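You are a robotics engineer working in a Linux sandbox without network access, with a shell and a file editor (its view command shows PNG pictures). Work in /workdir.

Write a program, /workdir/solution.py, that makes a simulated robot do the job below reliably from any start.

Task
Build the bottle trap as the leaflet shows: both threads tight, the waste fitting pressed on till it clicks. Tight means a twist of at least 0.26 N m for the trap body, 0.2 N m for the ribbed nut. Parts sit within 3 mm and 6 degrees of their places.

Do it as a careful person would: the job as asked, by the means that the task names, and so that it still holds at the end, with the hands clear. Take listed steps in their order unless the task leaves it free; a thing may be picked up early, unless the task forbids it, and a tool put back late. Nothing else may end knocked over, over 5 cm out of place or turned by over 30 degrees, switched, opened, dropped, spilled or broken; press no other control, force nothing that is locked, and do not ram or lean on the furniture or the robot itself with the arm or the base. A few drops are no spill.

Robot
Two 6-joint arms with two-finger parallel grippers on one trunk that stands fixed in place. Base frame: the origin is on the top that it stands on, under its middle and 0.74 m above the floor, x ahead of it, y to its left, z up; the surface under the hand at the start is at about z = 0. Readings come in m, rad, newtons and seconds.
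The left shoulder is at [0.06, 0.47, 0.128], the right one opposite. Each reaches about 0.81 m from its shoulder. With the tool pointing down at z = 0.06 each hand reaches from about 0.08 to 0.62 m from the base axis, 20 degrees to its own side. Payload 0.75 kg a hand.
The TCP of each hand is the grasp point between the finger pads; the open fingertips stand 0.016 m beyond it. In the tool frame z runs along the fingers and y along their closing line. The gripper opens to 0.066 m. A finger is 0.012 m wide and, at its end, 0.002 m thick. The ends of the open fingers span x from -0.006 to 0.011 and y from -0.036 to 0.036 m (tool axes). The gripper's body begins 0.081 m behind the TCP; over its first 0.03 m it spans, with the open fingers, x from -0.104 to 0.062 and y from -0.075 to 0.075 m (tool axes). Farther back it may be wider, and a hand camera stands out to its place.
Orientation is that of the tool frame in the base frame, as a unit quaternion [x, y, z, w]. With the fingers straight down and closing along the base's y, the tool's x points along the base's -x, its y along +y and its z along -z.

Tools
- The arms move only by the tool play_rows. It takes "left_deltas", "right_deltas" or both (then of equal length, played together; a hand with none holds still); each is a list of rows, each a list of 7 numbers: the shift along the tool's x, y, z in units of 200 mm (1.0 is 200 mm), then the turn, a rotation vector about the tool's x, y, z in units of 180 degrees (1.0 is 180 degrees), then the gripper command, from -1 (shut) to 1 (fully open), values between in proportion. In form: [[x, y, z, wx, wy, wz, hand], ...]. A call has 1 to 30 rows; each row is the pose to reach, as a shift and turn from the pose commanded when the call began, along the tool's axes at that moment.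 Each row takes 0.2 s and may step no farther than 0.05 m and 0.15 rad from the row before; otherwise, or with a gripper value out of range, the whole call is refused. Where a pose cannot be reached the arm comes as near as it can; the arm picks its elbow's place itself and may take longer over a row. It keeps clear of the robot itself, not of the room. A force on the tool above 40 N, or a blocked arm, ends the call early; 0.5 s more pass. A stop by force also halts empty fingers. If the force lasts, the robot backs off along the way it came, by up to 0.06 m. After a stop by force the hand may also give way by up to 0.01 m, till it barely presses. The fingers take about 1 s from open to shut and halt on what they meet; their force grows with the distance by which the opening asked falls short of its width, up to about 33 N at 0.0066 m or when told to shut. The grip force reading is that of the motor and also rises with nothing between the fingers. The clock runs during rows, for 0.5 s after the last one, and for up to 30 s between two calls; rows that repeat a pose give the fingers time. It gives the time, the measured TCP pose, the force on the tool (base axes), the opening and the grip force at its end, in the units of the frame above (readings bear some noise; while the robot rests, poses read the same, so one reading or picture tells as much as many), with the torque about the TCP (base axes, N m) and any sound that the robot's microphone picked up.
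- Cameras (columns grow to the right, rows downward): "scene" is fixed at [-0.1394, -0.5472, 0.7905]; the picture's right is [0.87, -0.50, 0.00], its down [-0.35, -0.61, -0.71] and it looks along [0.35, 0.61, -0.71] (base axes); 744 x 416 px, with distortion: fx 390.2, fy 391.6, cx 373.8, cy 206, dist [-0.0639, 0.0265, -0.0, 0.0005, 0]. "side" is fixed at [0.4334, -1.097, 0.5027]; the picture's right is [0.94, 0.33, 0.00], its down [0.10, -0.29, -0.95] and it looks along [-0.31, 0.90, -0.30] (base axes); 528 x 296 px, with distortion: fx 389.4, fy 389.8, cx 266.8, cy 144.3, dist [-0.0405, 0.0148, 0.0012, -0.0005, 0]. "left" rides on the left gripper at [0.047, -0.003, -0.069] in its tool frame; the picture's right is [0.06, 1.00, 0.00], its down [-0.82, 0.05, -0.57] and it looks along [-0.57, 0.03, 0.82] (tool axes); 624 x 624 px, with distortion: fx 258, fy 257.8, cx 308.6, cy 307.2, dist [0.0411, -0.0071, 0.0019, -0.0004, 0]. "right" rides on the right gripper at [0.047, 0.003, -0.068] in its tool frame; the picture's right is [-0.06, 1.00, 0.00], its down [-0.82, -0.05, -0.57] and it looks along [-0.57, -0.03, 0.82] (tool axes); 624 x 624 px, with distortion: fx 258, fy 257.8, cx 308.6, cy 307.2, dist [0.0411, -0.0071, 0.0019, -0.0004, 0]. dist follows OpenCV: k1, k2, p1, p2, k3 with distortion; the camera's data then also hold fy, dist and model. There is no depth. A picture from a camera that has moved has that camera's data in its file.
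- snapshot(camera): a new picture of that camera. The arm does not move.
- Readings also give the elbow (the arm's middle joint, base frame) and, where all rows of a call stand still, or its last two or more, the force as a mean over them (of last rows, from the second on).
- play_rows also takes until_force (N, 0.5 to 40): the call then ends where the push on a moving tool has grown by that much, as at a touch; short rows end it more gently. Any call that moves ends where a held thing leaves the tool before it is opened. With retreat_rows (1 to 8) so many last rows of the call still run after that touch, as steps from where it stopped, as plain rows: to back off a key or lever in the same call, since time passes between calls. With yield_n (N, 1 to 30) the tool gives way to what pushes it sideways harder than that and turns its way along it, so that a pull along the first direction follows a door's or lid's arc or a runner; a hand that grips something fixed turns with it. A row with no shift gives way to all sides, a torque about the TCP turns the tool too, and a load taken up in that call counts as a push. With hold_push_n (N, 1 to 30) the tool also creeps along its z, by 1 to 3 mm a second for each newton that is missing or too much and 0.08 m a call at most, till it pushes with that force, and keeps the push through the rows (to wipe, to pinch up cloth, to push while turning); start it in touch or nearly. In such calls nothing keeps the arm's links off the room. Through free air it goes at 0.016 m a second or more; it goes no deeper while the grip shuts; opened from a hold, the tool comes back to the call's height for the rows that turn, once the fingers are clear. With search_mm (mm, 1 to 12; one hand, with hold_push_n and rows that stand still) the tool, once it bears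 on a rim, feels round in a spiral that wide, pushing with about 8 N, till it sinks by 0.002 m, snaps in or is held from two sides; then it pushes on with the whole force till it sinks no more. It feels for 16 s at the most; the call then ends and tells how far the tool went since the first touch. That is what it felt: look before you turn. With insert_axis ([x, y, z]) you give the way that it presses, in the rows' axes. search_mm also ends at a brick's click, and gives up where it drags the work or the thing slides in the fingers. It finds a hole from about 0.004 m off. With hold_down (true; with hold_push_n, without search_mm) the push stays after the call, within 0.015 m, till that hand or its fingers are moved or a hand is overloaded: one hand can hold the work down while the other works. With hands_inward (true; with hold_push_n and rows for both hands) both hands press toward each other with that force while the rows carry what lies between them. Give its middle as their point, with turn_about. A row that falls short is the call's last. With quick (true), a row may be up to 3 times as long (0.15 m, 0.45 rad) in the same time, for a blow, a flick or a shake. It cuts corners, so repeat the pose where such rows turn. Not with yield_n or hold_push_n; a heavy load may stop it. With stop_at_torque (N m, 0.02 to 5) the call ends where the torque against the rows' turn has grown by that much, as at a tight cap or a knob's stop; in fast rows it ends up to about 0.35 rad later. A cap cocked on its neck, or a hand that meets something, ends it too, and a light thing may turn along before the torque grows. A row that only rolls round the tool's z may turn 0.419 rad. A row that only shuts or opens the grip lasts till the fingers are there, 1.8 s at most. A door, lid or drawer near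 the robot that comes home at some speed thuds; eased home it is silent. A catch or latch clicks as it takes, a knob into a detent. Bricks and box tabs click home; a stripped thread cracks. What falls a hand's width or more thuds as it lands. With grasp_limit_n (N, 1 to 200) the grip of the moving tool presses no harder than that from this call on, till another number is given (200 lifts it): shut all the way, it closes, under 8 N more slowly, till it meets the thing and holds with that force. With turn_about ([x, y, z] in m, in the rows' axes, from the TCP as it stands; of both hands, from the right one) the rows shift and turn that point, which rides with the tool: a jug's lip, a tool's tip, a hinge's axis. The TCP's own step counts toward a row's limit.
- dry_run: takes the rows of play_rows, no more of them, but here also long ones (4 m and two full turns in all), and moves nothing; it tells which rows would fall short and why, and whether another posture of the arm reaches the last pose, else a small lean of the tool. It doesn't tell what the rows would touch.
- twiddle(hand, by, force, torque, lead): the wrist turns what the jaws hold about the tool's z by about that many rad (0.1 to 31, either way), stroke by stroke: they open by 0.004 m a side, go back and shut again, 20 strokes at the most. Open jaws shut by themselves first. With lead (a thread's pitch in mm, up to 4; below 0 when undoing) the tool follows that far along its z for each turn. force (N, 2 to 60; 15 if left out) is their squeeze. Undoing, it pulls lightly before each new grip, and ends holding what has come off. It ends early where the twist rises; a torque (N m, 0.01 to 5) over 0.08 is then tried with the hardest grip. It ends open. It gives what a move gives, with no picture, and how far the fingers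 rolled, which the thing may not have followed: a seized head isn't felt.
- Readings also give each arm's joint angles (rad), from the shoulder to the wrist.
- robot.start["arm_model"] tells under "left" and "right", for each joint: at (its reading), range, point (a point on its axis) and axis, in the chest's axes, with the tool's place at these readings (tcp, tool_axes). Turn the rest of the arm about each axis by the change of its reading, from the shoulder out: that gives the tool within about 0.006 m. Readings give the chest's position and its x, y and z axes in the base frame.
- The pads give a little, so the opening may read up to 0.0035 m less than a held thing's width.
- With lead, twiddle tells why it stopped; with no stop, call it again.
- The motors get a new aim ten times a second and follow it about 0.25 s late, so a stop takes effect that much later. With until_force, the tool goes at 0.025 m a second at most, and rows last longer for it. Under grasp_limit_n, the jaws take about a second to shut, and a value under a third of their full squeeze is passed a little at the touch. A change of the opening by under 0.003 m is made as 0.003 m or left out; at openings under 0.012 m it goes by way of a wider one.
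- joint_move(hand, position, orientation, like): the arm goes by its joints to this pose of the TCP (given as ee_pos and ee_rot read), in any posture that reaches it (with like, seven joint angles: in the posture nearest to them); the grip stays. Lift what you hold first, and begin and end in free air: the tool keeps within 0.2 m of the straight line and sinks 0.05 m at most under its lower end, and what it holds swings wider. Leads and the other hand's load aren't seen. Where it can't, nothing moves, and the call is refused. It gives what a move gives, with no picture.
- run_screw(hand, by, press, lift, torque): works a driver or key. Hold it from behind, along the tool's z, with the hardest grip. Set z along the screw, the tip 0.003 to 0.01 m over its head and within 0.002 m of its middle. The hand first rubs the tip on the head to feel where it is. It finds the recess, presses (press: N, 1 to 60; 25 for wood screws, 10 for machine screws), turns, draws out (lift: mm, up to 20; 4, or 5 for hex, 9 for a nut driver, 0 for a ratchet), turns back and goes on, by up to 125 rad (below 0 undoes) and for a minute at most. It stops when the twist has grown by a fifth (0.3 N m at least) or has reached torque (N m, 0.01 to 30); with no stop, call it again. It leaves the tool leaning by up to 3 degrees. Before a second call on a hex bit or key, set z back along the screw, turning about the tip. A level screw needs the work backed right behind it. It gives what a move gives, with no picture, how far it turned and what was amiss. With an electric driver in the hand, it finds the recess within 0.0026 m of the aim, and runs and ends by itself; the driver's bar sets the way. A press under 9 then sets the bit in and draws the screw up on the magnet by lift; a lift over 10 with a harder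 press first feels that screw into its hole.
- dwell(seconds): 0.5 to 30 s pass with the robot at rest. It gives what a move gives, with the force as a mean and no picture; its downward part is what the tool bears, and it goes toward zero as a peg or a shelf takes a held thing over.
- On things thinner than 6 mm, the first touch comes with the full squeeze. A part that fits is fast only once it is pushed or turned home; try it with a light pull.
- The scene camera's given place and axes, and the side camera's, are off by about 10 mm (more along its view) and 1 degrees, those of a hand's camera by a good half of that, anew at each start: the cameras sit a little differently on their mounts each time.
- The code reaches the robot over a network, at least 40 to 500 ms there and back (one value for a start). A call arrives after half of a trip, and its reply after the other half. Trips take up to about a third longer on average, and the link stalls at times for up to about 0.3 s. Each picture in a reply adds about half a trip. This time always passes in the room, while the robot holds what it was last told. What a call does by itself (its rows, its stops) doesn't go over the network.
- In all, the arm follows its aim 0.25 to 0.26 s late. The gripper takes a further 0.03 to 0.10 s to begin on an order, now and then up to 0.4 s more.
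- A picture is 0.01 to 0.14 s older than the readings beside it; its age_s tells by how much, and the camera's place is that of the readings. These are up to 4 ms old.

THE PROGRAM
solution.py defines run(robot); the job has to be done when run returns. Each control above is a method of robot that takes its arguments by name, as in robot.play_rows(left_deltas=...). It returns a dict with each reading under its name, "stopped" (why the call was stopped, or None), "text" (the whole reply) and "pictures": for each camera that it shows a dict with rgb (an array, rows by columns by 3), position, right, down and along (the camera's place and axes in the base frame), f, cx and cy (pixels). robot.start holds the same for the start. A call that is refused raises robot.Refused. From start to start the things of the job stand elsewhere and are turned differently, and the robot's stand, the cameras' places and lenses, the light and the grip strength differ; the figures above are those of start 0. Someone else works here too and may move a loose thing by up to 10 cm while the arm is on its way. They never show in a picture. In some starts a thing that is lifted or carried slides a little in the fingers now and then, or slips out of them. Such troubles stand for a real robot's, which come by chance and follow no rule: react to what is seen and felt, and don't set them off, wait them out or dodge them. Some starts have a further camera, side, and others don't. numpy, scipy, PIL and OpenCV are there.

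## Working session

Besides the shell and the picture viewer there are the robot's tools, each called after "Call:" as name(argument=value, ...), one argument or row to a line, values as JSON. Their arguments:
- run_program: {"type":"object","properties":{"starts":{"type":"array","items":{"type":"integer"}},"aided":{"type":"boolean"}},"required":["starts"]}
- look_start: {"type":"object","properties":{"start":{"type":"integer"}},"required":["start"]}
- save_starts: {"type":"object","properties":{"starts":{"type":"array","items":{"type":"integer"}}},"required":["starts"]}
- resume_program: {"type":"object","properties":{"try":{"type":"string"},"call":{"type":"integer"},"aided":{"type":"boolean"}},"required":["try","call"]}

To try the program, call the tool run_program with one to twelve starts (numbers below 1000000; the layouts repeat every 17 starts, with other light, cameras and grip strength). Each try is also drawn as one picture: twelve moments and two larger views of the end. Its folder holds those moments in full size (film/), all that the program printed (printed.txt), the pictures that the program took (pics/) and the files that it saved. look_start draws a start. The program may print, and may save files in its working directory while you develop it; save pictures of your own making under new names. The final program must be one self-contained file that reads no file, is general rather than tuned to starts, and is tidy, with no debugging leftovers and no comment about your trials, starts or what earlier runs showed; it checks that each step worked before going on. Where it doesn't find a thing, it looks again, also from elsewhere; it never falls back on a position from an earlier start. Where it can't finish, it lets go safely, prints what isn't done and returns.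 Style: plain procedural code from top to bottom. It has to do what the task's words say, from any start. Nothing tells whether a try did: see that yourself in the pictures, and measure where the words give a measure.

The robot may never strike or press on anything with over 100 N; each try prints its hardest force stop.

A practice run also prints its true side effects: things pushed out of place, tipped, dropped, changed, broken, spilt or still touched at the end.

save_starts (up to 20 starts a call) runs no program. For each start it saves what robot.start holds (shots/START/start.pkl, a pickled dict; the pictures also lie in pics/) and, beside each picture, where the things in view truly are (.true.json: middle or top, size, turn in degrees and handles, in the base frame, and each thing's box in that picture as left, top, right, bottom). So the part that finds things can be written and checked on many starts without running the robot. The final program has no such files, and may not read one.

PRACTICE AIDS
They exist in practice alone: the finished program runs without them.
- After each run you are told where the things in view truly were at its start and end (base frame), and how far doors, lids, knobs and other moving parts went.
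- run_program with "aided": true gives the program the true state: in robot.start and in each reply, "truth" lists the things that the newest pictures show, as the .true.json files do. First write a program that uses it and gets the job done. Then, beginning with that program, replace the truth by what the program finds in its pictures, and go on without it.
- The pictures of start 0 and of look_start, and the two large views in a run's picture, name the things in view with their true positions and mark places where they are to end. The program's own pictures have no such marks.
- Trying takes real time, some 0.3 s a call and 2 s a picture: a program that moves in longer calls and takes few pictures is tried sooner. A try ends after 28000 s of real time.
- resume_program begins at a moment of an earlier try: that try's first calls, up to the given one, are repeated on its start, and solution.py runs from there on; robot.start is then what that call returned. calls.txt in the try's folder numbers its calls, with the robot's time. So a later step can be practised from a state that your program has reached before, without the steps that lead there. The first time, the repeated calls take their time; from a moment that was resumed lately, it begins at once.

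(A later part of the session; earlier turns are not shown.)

Call:
run_program(
  starts=[85,86,87,88,89,90,91,92,93,94,95,96],
  aided=true,
)

```text
start 85: the program ran to its end; ended at 2573 s after 1505 calls; force stops 0; side effects: none; picture: runs/052_start85/film.png
truly, at the start (base frame, m): sediment cup middle [0.134, 0.016, 0.024], turned -98.0 degrees; sealing ring middle [0.096, 0.225, 0.014], turned -82.0 degrees; dip tube middle [0.245, 0.207, 0.067], turned -82.0 degrees; rubber washer middle [0.055, -0.188, 0.015], turned -82.0 degrees; waste strainer middle [0.192, -0.259, 0.021], turned -82.0 degrees; trap body middle [0.237, 0.322, 0.031], turned 144.0 degrees; ribbed nut middle [0.107, -0.266, 0.017], turned -85.0 degrees; waste fitting middle [0.221, -0.172, 0.027], turned 136.0 degrees; trap leaflet middle [0.467, 0.052, 0.133], turned -86.0 degrees; trap parts tray middle [0.165, 0.235, 0.009], turned -82.0 degrees; waste parts tray middle [0.131, -0.222, 0.007], turned -82.0 degrees
truly, at the end (base frame, m): sediment cup middle [0.175, -0.004, 0.024], turned 82.0 degrees; sealing ring middle [0.175, -0.004, 0.038], turned -146.0 degrees; dip tube middle [0.175, -0.005, 0.111], turned -25.0 degrees; rubber washer middle [0.175, -0.005, 0.124], turned -2.0 degrees; waste strainer middle [0.175, -0.006, 0.198], turned -137.0 degrees; trap body middle [0.177, -0.017, 0.079], turned -81.0 degrees; ribbed nut middle [0.175, -0.004, 0.119], turned -179.0 degrees; waste fitting middle [0.175, -0.005, 0.174], turned 44.0 degrees; trap parts tray middle [0.165, 0.235, 0.009], turned -82.0 degrees; waste parts tray middle [0.131, -0.222, 0.007], turned -82.0 degrees
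Trouble: trial failed
Trouble: trial failed
Trouble: trial failed
Trouble: the washer is not in the fingers
Trouble: trial failed
Trouble: trial failed
Trouble: trial failed
Trouble: trial failed
The bottle trap is built.
cpu 161

start 86: the program ran to its end; ended at 3278 s after 1884 calls; force stops 0; side effects: none; picture: runs/052_start86/film.png
truly, at the start (base frame, m): sediment cup middle [0.13, 0.022, 0.024], turned -118.0 degrees; sealing ring middle [0.088, 0.196, 0.014], turned -75.0 degrees; dip tube middle [0.266, 0.191, 0.067], turned 166.0 degrees; rubber washer middle [0.072, -0.211, 0.015], turned -75.0 degrees; waste strainer middle [0.185, -0.273, 0.021], turned -108.0 degrees; trap body middle [0.173, 0.246, 0.043], turned -75.0 degrees; ribbed nut middle [0.103, -0.291, 0.017], turned -75.0 degrees; waste fitting middle [0.199, -0.183, 0.027], turned -75.0 degrees; trap leaflet middle [0.481, -0.027, 0.133], turned -92.0 degrees; trap parts tray middle [0.156, 0.213, 0.009], turned -75.0 degrees; waste parts tray middle [0.151, -0.237, 0.007], turned -75.0 degrees
truly, at the end (base frame, m): sediment cup middle [0.177, -0.017, 0.024], turned -42.0 degrees; sealing ring middle [0.177, -0.015, 0.038], turned 20.0 degrees; dip tube middle [0.177, -0.016, 0.111], turned -119.0 degrees; rubber washer middle [0.176, -0.016, 0.124], turned 151.0 degrees; waste strainer middle [0.177, -0.015, 0.198], turned 176.0 degrees; trap body middle [0.181, -0.029, 0.079], turned -69.0 degrees; ribbed nut middle [0.177, -0.017, 0.119], turned -169.0 degrees; waste fitting middle [0.177, -0.016, 0.174], turned -149.0 degrees; waste parts tray middle [0.151, -0.237, 0.007], turned -75.0 degrees; trap parts tray middle [0.156, 0.213,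 0.009], turned -75.0 degrees
Trouble: the right arm was stopped: stopped in row 11 (right hand): the held thing left the tool; th
Trouble: trial failed
Trouble: trial failed
Trouble: trial failed
Trouble: the right arm was stopped: stopped in row 14 (right hand): the held thing left the tool; th
Trouble: trial failed
Trouble: the fingers did not meet the washer
Trouble: the fingers did not meet the washer
Trouble: trial failed
Trouble: trial failed
Trouble: trial failed
Trouble: trial failed
Trouble: the fingers did not meet the washer
Trouble: the fingers did not meet the washer
Trouble: the fingers did not meet the washer
Trouble: trial failed
Trouble: trial failed
Trouble: trial failed
The bottle trap is built.
cpu 208

start 87: the program ran to its end; ended at 4351 s after 2052 calls; force stops 0; side effects: none; picture: runs/052_start87/film.png
truly, at the start (base frame, m): sediment cup middle [0.132, 0.015, 0.024], turned -74.0 degrees; sealing ring middle [0.088, 0.186, 0.014], turned -62.0 degrees; dip tube middle [0.011, 0.236, 0.067], turned -120.0 degrees; rubber washer middle [0.054, -0.191, 0.015], turned -81.0 degrees; waste strainer middle [0.192, -0.26, 0.021], turned -81.0 degrees; trap body middle [0.16, 0.254, 0.043], turned -62.0 degrees; ribbed nut middle [0.044, -0.303, 0.017], turned 54.0 degrees; waste fitting middle [0.152, -0.178, 0.027], turned -46.0 degrees; waste parts tray middle [0.13, -0.224, 0.007], turned -81.0 degrees; trap parts tray middle [0.15, 0.219, 0.009], turned -62.0 degrees
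truly, at the end (base frame, m): sediment cup middle [0.157, -0.019, 0.024], turned -63.0 degrees; sealing ring middle [0.157, -0.019, 0.038], turned 5.0 degrees; dip tube middle [0.156, -0.019, 0.111], turned 0.0 degrees; rubber washer middle [0.156, -0.019, 0.124], turned 63.0 degrees; waste strainer middle [0.156, -0.019, 0.198], turned -153.0 degrees; trap body middle [0.161, -0.031, 0.079], turned -73.0 degrees; ribbed nut middle [0.157, -0.019, 0.119], turned -65.0 degrees; waste fitting middle [0.156, -0.019, 0.174], turned -129.0 degrees; waste parts tray middle [0.127, -0.219, 0.007], turned -81.0 degrees; trap parts tray middle [0.15, 0.219, 0.009], turned -62.0 degrees
Trouble: trial failed
Trouble: the fingers did not meet the washer
Trouble: something beside the washer has been moved
Trouble: trial failed
Trouble: trial failed
Trouble: trial failed
Trouble: trial failed
Trouble: trial failed
Trouble: trial failed
Trouble: trial failed
Trouble: trial failed
Trouble: trial failed
Trouble: trial failed
Trouble: trial failed
Trouble: trial failed
Trouble: trial failed
Trouble: the right arm was stopped: stopped in row 5 (right hand): the held thing left the tool; the
The bottle trap is built.
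cpu 217

start 88: the program ran to its end; ended at 3547 s after 1945 calls; force stops 3, the hardest at 47 N; side effects: none; picture: runs/052_start88/film.png
truly, at the start (base frame, m): sediment cup middle [0.106, -0.006, 0.024], turned -86.0 degrees; sealing ring middle [0.061, 0.189, 0.014], turned -80.0 degrees; dip tube middle [0.171, 0.171, 0.067], turned -161.0 degrees; rubber washer middle [0.066, -0.211, 0.015], turned -92.0 degrees; waste strainer middle [0.188, -0.305, 0.021], turned -92.0 degrees; trap body middle [0.223, 0.265, 0.029], turned 82.0 degrees; ribbed nut middle [0.153, -0.24, 0.017], turned 167.0 degrees; waste fitting middle [0.244, -0.23, 0.027], turned -68.0 degrees; waste parts tray middle [0.134, -0.258, 0.007], turned -92.0 degrees; trap parts tray middle [0.13, 0.201, 0.009], turned -80.0 degrees; trap leaflet middle [0.478, -0.049, 0.133], turned -77.0 degrees
truly, at the end (base frame, m): sediment cup middle [0.187, -0.006, 0.024], turned -2.0 degrees; sealing ring middle [0.187, -0.006, 0.038], turned 112.0 degrees; dip tube middle [0.187, -0.005, 0.111], turned -57.0 degrees; rubber washer middle [0.248, -0.12, 0.003], turned -133.0 degrees; waste strainer middle [0.188, -0.305, 0.021], turned -92.0 degrees; trap body middle [0.185, -0.019, 0.079], turned -101.0 degrees; ribbed nut middle [0.153, -0.24, 0.017], turned 167.0 degrees; waste fitting middle [0.244, -0.23, 0.027], turned -68.0 degrees; waste parts tray middle [0.134, -0.258, 0.007], turned -92.0 degrees; trap parts tray middle [0.13, 0.201, 0.009], turned -81.0 degrees
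Trouble: the cup is not where it was
Trouble: the left arm was stopped: stopped in row 9 (left hand): the force on the tool passed its li
Trouble: the right arm was stopped: stopped in row 17 (right hand): the held thing left the tool; th
Trouble: the right arm was stopped: stopped in row 4 (right hand): the force on the tool passed its 
Trouble: the right arm was stopped: stopped in row 4 (right hand): the force on the tool passed its 
Trouble: the right hand does not get to its place
Trouble: the right hand does not get to its place
Trouble: the right hand does not get to its place
Trouble: the washer is not where it was
Trouble: trial failed
Trouble: trial failed
Trouble: trial failed
Trouble: trial failed
Trouble: trial failed
Trouble: trial failed
Trouble: trial failed
Trouble: trial failed
Trouble: trial failed
Trouble: trial failed
Trouble: trial failed
Trouble: trial failed
Trouble: the washer is not in the fingers
Trouble: the right hand does not get to its place
Not done: the washer, the ribbed nut, the waste fitting, the strainer, the last check
cpu 239

start 89: the program ran to its end; ended at 3981 s after 2183 calls; force stops 1, the hardest at 40 N; side effects: none; picture: runs/052_start89/film.png
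truly, at the start (base frame, m): sediment cup middle [0.113, -0.007, 0.024], turned -108.0 degrees; sealing ring middle [0.082, 0.202, 0.014], turned -81.0 degrees; dip tube middle [0.249, 0.251, 0.067], turned 18.0 degrees; rubber washer middle [0.084, -0.189, 0.015], turned -98.0 degrees; waste strainer middle [0.235, -0.31, 0.021], turned -53.0 degrees; trap body middle [0.172, 0.242, 0.043], turned -81.0 degrees; ribbed nut middle [0.237, -0.196, 0.017], turned 81.0 degrees; waste fitting middle [0.159, -0.194, 0.027], turned -29.0 degrees; trap leaflet middle [0.462, 0.017, 0.133], turned -98.0 degrees; waste parts tray middle [0.147, -0.243, 0.007], turned -98.0 degrees; trap parts tray middle [0.152, 0.212, 0.009], turned -81.0 degrees
truly, at the end (base frame, m): sediment cup middle [0.163, -0.029, 0.024], turned -122.0 degrees; sealing ring middle [0.164, -0.029, 0.038], turned 51.0 degrees; dip tube middle [0.163, -0.029, 0.111], turned 92.0 degrees; rubber washer middle [0.163, -0.029, 0.124], turned -148.0 degrees; waste strainer middle [0.164, -0.029, 0.198], turned -108.0 degrees; trap body middle [0.166, -0.042, 0.079], turned -78.0 degrees; ribbed nut middle [0.163, -0.029, 0.119], turned 21.0 degrees; waste fitting middle [0.163, -0.029, 0.174], turned -114.0 degrees; waste parts tray middle [0.148, -0.236, 0.007], turned -98.0 degrees; trap parts tray middle [0.152, 0.212, 0.009], turned -81.0 degrees
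Trouble: trial failed
Trouble: the fingers did not meet the washer
Trouble: trial failed
Trouble: trial failed
Trouble: trial failed
Trouble: trial failed
Trouble: the fingers did not meet the washer
Trouble: trial failed
Trouble: trial failed
Trouble: trial failed
Trouble: the fingers did not meet the washer
Trouble: the fingers did not meet the washer
Trouble: trial failed
Trouble: the fingers did not meet the washer
Trouble: trial failed
Trouble: the fingers did not meet the washer
Trouble: trial failed
Trouble: the fingers did not meet the washer
Trouble: trial failed
Trouble: trial failed
Trouble: trial failed
Trouble: the right arm was stopped: stopped in row 8 (right hand): the force on the tool passed its 
Trouble: trial failed
The bottle trap is built.
cpu 225

start 90: the program ran to its end; ended at 4104 s after 2162 calls; force stops 0; side effects: none; picture: runs/052_start90/film.png
truly, at the start (base frame, m): sediment cup middle [0.101, 0.011, 0.024], turned -77.0 degrees; sealing ring middle [0.04, 0.226, 0.014], turned -84.0 degrees; dip tube middle [0.213, 0.241, 0.067], turned -133.0 degrees; rubber washer middle [0.084, -0.204, 0.015], turned -75.0 degrees; waste strainer middle [0.248, -0.213, 0.021], turned -100.0 degrees; trap body middle [0.132, 0.262, 0.043], turned -84.0 degrees; ribbed nut middle [0.123, -0.297, 0.017], turned -86.0 degrees; waste fitting middle [0.158, -0.183, 0.027], turned 138.0 degrees; trap leaflet middle [0.482, 0.052, 0.133], turned -77.0 degrees; trap parts tray middle [0.11, 0.233, 0.009], turned -84.0 degrees; waste parts tray middle [0.163, -0.229, 0.007], turned -75.0 degrees
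truly, at the end (base frame, m): sediment cup middle [0.173, -0.003, 0.024], turned -35.0 degrees; sealing ring middle [0.172, -0.003, 0.038], turned 22.0 degrees; dip tube middle [0.173, -0.003, 0.111], turned -58.0 degrees; rubber washer middle [0.173, -0.003, 0.124], turned -149.0 degrees; waste strainer middle [0.173, -0.002, 0.198], turned -164.0 degrees; trap body middle [0.177, -0.015, 0.079], turned -72.0 degrees; ribbed nut middle [0.173, -0.003, 0.119], turned 175.0 degrees; waste fitting middle [0.173, -0.003, 0.174], turned 55.0 degrees; waste parts tray middle [0.163, -0.229, 0.007], turned -75.0 degrees; trap parts tray middle [0.11, 0.233, 0.009], turned -84.0 degrees
Trouble: the cup is not where it was
Trouble: trial failed
Trouble: the fingers did not meet the washer
Trouble: trial failed
Trouble: trial failed
Trouble: trial failed
Trouble: trial failed
Trouble: trial failed
Trouble: the fingers did not meet the washer
Trouble: trial failed
Trouble: trial failed
Trouble: trial failed
Trouble: trial failed
Trouble: trial failed
Trouble: trial failed
Trouble: trial failed
Trouble: trial failed
Trouble: trial failed
Trouble: trial failed
Trouble: the right arm was stopped: stopped in row 8 (right hand): the held thing left the tool; the
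The bottle trap is built.
cpu 238

start 91: the program ran to its end; ended at 3531 s after 1895 calls; force stops 0; side effects: none; picture: runs/052_start91/film.png
truly, at the start (base frame, m): sediment cup middle [0.152, 0.042, 0.024], turned 77.0 degrees; sealing ring middle [0.173, -0.212, 0.014], turned 98.0 degrees; dip tube middle [0.098, -0.276, 0.067], turned 26.0 degrees; rubber washer middle [0.201, 0.234, 0.015], turned 100.0 degrees; waste strainer middle [0.039, 0.291, 0.021], turned -111.0 degrees; trap body middle [-0.004, -0.268, 0.031], turned -160.0 degrees; ribbed nut middle [0.188, 0.304, 0.017], turned -167.0 degrees; waste fitting middle [0.129, 0.218, 0.027], turned 1.0 degrees; waste parts tray middle [0.125, 0.267, 0.007], turned 100.0 degrees; trap parts tray middle [0.104, -0.222, 0.009], turned 98.0 degrees
truly, at the end (base frame, m): sediment cup middle [0.174, 0.021, 0.024], turned -111.0 degrees; sealing ring middle [0.174, 0.02, 0.038], turned -10.0 degrees; dip tube middle [0.174, 0.021, 0.11], turned -65.0 degrees; rubber washer middle [0.174, 0.021, 0.124], turned -41.0 degrees; waste strainer middle [0.174, 0.022, 0.198], turned 4.0 degrees; trap body middle [0.182, 0.031, 0.079], turned 53.0 degrees; ribbed nut middle [0.174, 0.021, 0.118], turned -105.0 degrees; waste fitting middle [0.174, 0.021, 0.174], turned 94.0 degrees; waste parts tray middle [0.125, 0.267, 0.007], turned 100.0 degrees; trap parts tray middle [0.104, -0.221, 0.009], turned 98.0 degrees
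Trouble: the cup is not where it was
Trouble: trial failed
Trouble: trial failed
Trouble: trial failed
Trouble: trial failed
Trouble: trial failed
Trouble: the washer is not in the fingers
Trouble: the washer is not in the fingers
Trouble: trial failed
Trouble: the washer is not in the fingers
Trouble: trial failed
Trouble: trial failed
Trouble: the left arm was stopped: stopped in row 5 (left hand): the held thing left the tool; the c
Trouble: trial failed
Trouble: the fingers did not meet the washer
The bottle trap is built.
cpu 211

start 92: the program ran to its end; ended at 1894 s after 1196 calls; force stops 1, the hardest at 48 N; side effects: trap tube is still touched; picture: runs/052_start92/film.png
truly, at the start (base frame, m): sediment cup middle [0.102, 0.025, 0.024], turned -92.0 degrees; sealing ring middle [0.053, 0.228, 0.014], turned -77.0 degrees; dip tube middle [0.138, 0.171, 0.067], turned 39.0 degrees; rubber washer middle [0.099, -0.167, 0.015], turned -102.0 degrees; waste strainer middle [0.227, -0.29, 0.021], turned 17.0 degrees; trap body middle [0.148, 0.317, 0.031], turned 66.0 degrees; ribbed nut middle [0.077, -0.276, 0.017], turned 3.0 degrees; waste fitting middle [0.195, -0.185, 0.027], turned -169.0 degrees; waste parts tray middle [0.158, -0.225, 0.007], turned -102.0 degrees; trap leaflet middle [0.483, 0.024, 0.133], turned -80.0 degrees; trap parts tray middle [0.121, 0.244, 0.009], turned -77.0 degrees
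truly, at the end (base frame, m): sediment cup middle [0.16, 0.011, 0.025], turned -45.0 degrees; sealing ring middle [0.161, 0.011, 0.039], turned -168.0 degrees; dip tube middle [0.158, 0.016, 0.112], turned 115.0 degrees; rubber washer middle [0.193, -0.04, 0.003], turned 5.0 degrees; waste strainer middle [0.227, -0.29, 0.021], turned 17.0 degrees; trap body middle [0.164, 0.001, 0.081], turned -66.0 degrees; ribbed nut middle [0.077, -0.276, 0.017], turned 3.0 degrees; waste fitting middle [0.195, -0.185, 0.027], turned -169.0 degrees; waste parts tray middle [0.158, -0.225, 0.007], turned -102.0 degrees; trap parts tray middle [0.121, 0.244, 0.009], turned -77.0 degrees; trap leaflet middle [0.483, 0.024, 0.133], turned -80.0 degrees
Trouble: the left arm was stopped: stopped in row 6 (left hand): the held thing left the tool; the c
Trouble: the right arm was stopped: stopped in row 6 (right hand): the held thing left the tool; the
Trouble: trial failed
Trouble: the right arm was stopped: stopped in row 10 (right hand): the held thing left the tool; th
Trouble: the right arm was stopped: stopped in row 8 (right hand): the held thing left the tool; the
Trouble: trial failed
Trouble: the washer is not in the fingers
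Trouble: trial failed
Trouble: trial failed
Trouble: the right arm was stopped: stopped in row 10 (right hand): the held thing left the tool; th
Trouble: the right arm was stopped: stopped in row 5 (right hand): the force on the tool passed its 
Trouble: something beside the washer has been moved
Trouble: row 1 steps farther than a row can; nothing moved
Trouble: row 1 steps farther than a row can; nothing moved
Trouble: row 1 steps farther than a row can; nothing moved
Not done: the washer, the ribbed nut, the waste fitting, the strainer, the last check
cpu 131

start 93: the program ran to its end; ended at 3584 s after 1945 calls; force stops 0; side effects: none; picture: runs/052_start93/film.png
truly, at the start (base frame, m): sediment cup middle [0.183, -0.007, 0.024], turned 97.0 degrees; sealing ring middle [0.21, -0.285, 0.014], turned 64.0 degrees; dip tube middle [0.125, -0.174, 0.067], turned -27.0 degrees; rubber washer middle [0.251, 0.246, 0.015], turned 103.0 degrees; waste strainer middle [0.126, 0.32, 0.021], turned 168.0 degrees; trap body middle [0.054, -0.246, 0.029], turned 133.0 degrees; ribbed nut middle [0.222, 0.326, 0.017], turned 103.0 degrees; waste fitting middle [0.077, 0.202, 0.027], turned -129.0 degrees; waste parts tray middle [0.172, 0.274, 0.007], turned 103.0 degrees; trap parts tray middle [0.147, -0.254, 0.009], turned 64.0 degrees
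truly, at the end (base frame, m): sediment cup middle [0.175, 0.025, 0.024], turned 152.0 degrees; sealing ring middle [0.176, 0.025, 0.038], turned -156.0 degrees; dip tube middle [0.175, 0.024, 0.111], turned -137.0 degrees; rubber washer middle [0.175, 0.024, 0.124], turned -149.0 degrees; waste strainer middle [0.174, 0.024, 0.198], turned -108.0 degrees; trap body middle [0.179, 0.037, 0.079], turned 74.0 degrees; ribbed nut middle [0.175, 0.025, 0.119], turned 141.0 degrees; waste fitting middle [0.175, 0.024, 0.174], turned -29.0 degrees; waste parts tray middle [0.172, 0.273, 0.007], turned 103.0 degrees; trap parts tray middle [0.147, -0.254, 0.009], turned 64.0 degrees
Trouble: the body is not where it was
Trouble: trial failed
Trouble: the fingers did not meet the washer
Trouble: the fingers did not meet the washer
Trouble: trial failed
Trouble: trial failed
Trouble: the fingers did not meet the washer
Trouble: trial failed
Trouble: trial failed
Trouble: the fingers did not meet the washer
Trouble: trial failed
Trouble: trial failed
Trouble: trial failed
Trouble: trial failed
Trouble: trial failed
Trouble: the fingers did not meet the washer
Trouble: trial failed
The bottle trap is built.
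cpu 200

start 94: the program ran to its end; ended at 3355 s after 1806 calls; force stops 1, the hardest at 40 N; side effects: none; picture: runs/052_start94/film.png
truly, at the start (base frame, m): sediment cup middle [0.109, 0.034, 0.024], turned -104.0 degrees; sealing ring middle [0.083, 0.255, 0.014], turned -83.0 degrees; dip tube middle [0.194, 0.188, 0.067], turned 114.0 degrees; rubber washer middle [0.058, -0.183, 0.015], turned -84.0 degrees; waste strainer middle [0.218, -0.205, 0.021], turned 175.0 degrees; trap body middle [0.24, 0.295, 0.029], turned 66.0 degrees; ribbed nut middle [0.108, -0.291, 0.017], turned 112.0 degrees; waste fitting middle [0.13, -0.15, 0.027], turned 163.0 degrees; trap leaflet middle [0.452, 0.113, 0.133], turned -93.0 degrees; trap parts tray middle [0.152, 0.263, 0.009], turned -83.0 degrees; waste parts tray middle [0.132, -0.22, 0.007], turned -84.0 degrees
truly, at the end (base frame, m): sediment cup middle [0.188, 0.047, 0.024], turned -118.0 degrees; sealing ring middle [0.189, 0.047, 0.038], turned 30.0 degrees; dip tube middle [0.189, 0.047, 0.111], turned 180.0 degrees; rubber washer middle [0.243, -0.062, 0.003], turned 149.0 degrees; waste strainer middle [0.218, -0.203, 0.021], turned 175.0 degrees; trap body middle [0.189, 0.034, 0.079], turned -89.0 degrees; ribbed nut middle [0.109, -0.29, 0.017], turned 112.0 degrees; waste fitting middle [0.131, -0.149, 0.027], turned 163.0 degrees; trap parts tray middle [0.152, 0.263, 0.009], turned -83.0 degrees; waste parts tray middle [0.133, -0.219, 0.007], turned -83.0 degrees
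Trouble: the cup is not where it was
Trouble: the left arm was stopped: stopped in row 5 (left hand): the held thing left the tool; the c
Trouble: trial failed
Trouble: the fingers did not meet the washer
Trouble: trial failed
Trouble: trial failed
Trouble: trial failed
Trouble: the fingers did not meet the washer
Trouble: the fingers did not meet the washer
Trouble: trial failed
Trouble: the right arm was stopped: stopped in row 13 (right hand): the held thing left the tool; th
Trouble: the right arm was stopped: stopped in row 4 (right hand): the force on the tool passed its 
Trouble: the stack is not where it was
Trouble: a place is beyond the right arm
Trouble: a place is beyond the right arm
Trouble: a place is beyond the right arm
Trouble: a place is beyond the right arm
Trouble: a place is beyond the right arm
Trouble: the washer is not in the fingers
Trouble: a place is beyond the right arm
Trouble: a place is beyond the right arm
Trouble: a place is beyond the right arm
Trouble: the fingers did not meet the washer
Not done: the washer, the ribbed nut, the waste fitting, the strainer, the last check
cpu 237

start 95: the program ran to its end; ended at 5201 s after 3100 calls; force stops 0; side effects: trap washer on the floor; picture: runs/052_start95/film.png
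truly, at the start (base frame, m): sediment cup middle [0.1, 0.007, 0.024], turned -85.0 degrees; sealing ring middle [0.036, 0.223, 0.014], turned -105.0 degrees; dip tube middle [0.046, 0.304, 0.067], turned -55.0 degrees; rubber washer middle [0.066, -0.201, 0.015], turned -91.0 degrees; waste strainer middle [0.152, -0.294, 0.021], turned 180.0 degrees; trap body middle [0.147, 0.274, 0.031], turned 91.0 degrees; ribbed nut middle [0.242, -0.311, 0.017], turned 23.0 degrees; waste fitting middle [0.239, -0.19, 0.027], turned -32.0 degrees; waste parts tray middle [0.135, -0.247, 0.007], turned -91.0 degrees; trap leaflet middle [0.425, 0.081, 0.133], turned -84.0 degrees; trap parts tray middle [0.104, 0.205, 0.009], turned -105.0 degrees
truly, at the end (base frame, m): sediment cup middle [0.158, 0.0, 0.024], turned 165.0 degrees; sealing ring middle [0.159, -0.001, 0.038], turned -57.0 degrees; dip tube middle [0.158, 0.0, 0.111], turned -112.0 degrees; rubber washer middle [-0.594, -0.159, -0.721], turned 9.0 degrees; waste strainer middle [0.152, -0.294, 0.021], turned 180.0 degrees; trap body middle [0.161, -0.013, 0.079], turned -81.0 degrees; ribbed nut middle [0.242, -0.311, 0.017], turned 23.0 degrees; waste fitting middle [0.239, -0.19, 0.027], turned -32.0 degrees; waste parts tray middle [0.135, -0.247, 0.007], turned -91.0 degrees; trap parts tray middle [0.104, 0.205, 0.009], turned -105.0 degrees
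Trouble: trial failed
Trouble: trial failed
Trouble: trial failed
Trouble: trial failed
Trouble: the right arm was stopped: stopped in row 6 (right hand): the held thing left the tool; the
Trouble: the washer is nowhere to be seen
Trouble: the washer is nowhere to be seen
Trouble: the washer is nowhere to be seen
Trouble: the washer is nowhere to be seen
Trouble: the washer is nowhere to be seen
Trouble: the washer is nowhere to be seen
Trouble: the washer is nowhere to be seen
Trouble: the washer is nowhere to be seen
Trouble: the washer is nowhere to be seen
Trouble: the washer is nowhere to be seen
Trouble: the washer is nowhere to be seen
Trouble: the washer is nowhere to be seen
Trouble: the washer is nowhere to be seen
Trouble: the washer is nowhere to be seen
Trouble: the washer is nowhere to be seen
Trouble: the washer is nowhere to be seen
Trouble: the washer is nowhere to be seen
Trouble: the washer is nowhere to be seen
Trouble: the washer is nowhere to be seen
Not done: the washer, the ribbed nut, the waste fitting, the strainer, the last check
cpu 333

start 96: the program did not end by itself; ended at 4340 s after 2540 calls; force stops 0; side effects: none; picture: runs/052_start96/film.png
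truly, at the start (base frame, m): sediment cup middle [0.129, 0.036, 0.024], turned -97.0 degrees; sealing ring middle [0.057, 0.231, 0.014], turned -77.0 degrees; dip tube middle [0.169, 0.199, 0.067], turned -171.0 degrees; rubber washer middle [0.075, -0.192, 0.015], turned -95.0 degrees; waste strainer middle [0.19, -0.308, 0.021], turned -57.0 degrees; trap body middle [0.175, 0.311, 0.029], turned 40.0 degrees; ribbed nut middle [0.066, -0.299, 0.017], turned -62.0 degrees; waste fitting middle [0.217, -0.213, 0.027], turned -79.0 degrees; waste parts tray middle [0.141, -0.243, 0.007], turned -95.0 degrees; trap leaflet middle [0.411, -0.08, 0.133], turned -86.0 degrees; trap parts tray middle [0.126, 0.246, 0.009], turned -77.0 degrees
truly, at the end (base frame, m): sediment cup middle [0.18, 0.045, 0.024], turned -157.0 degrees; sealing ring middle [0.179, 0.045, 0.038], turned -105.0 degrees; dip tube middle [0.082, 0.182, 0.067], turned 174.0 degrees; rubber washer middle [0.075, -0.192, 0.015], turned -95.0 degrees; waste strainer middle [0.19, -0.308, 0.021], turned -57.0 degrees; trap body middle [0.19, 0.031, 0.082], turned -119.0 degrees; ribbed nut middle [0.066, -0.299, 0.017], turned -62.0 degrees; waste fitting middle [0.217, -0.213, 0.027], turned -79.0 degrees; trap parts tray middle [0.126, 0.246, 0.009], turned -77.0 degrees; waste parts tray middle [0.141, -0.243, 0.007], turned -95.0 degrees
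Trouble: the body is not on its thread
Trouble: the stack is not where it was
Trouble: the stack has fallen apart
Trouble: the cup is nowhere to be seen
Trouble: the cup is nowhere to be seen
Trouble: the cup is not where it was
Trouble: the cup is not where it was
Trouble: the cup is not where it was
Trouble: the fingers did not meet the cup
```

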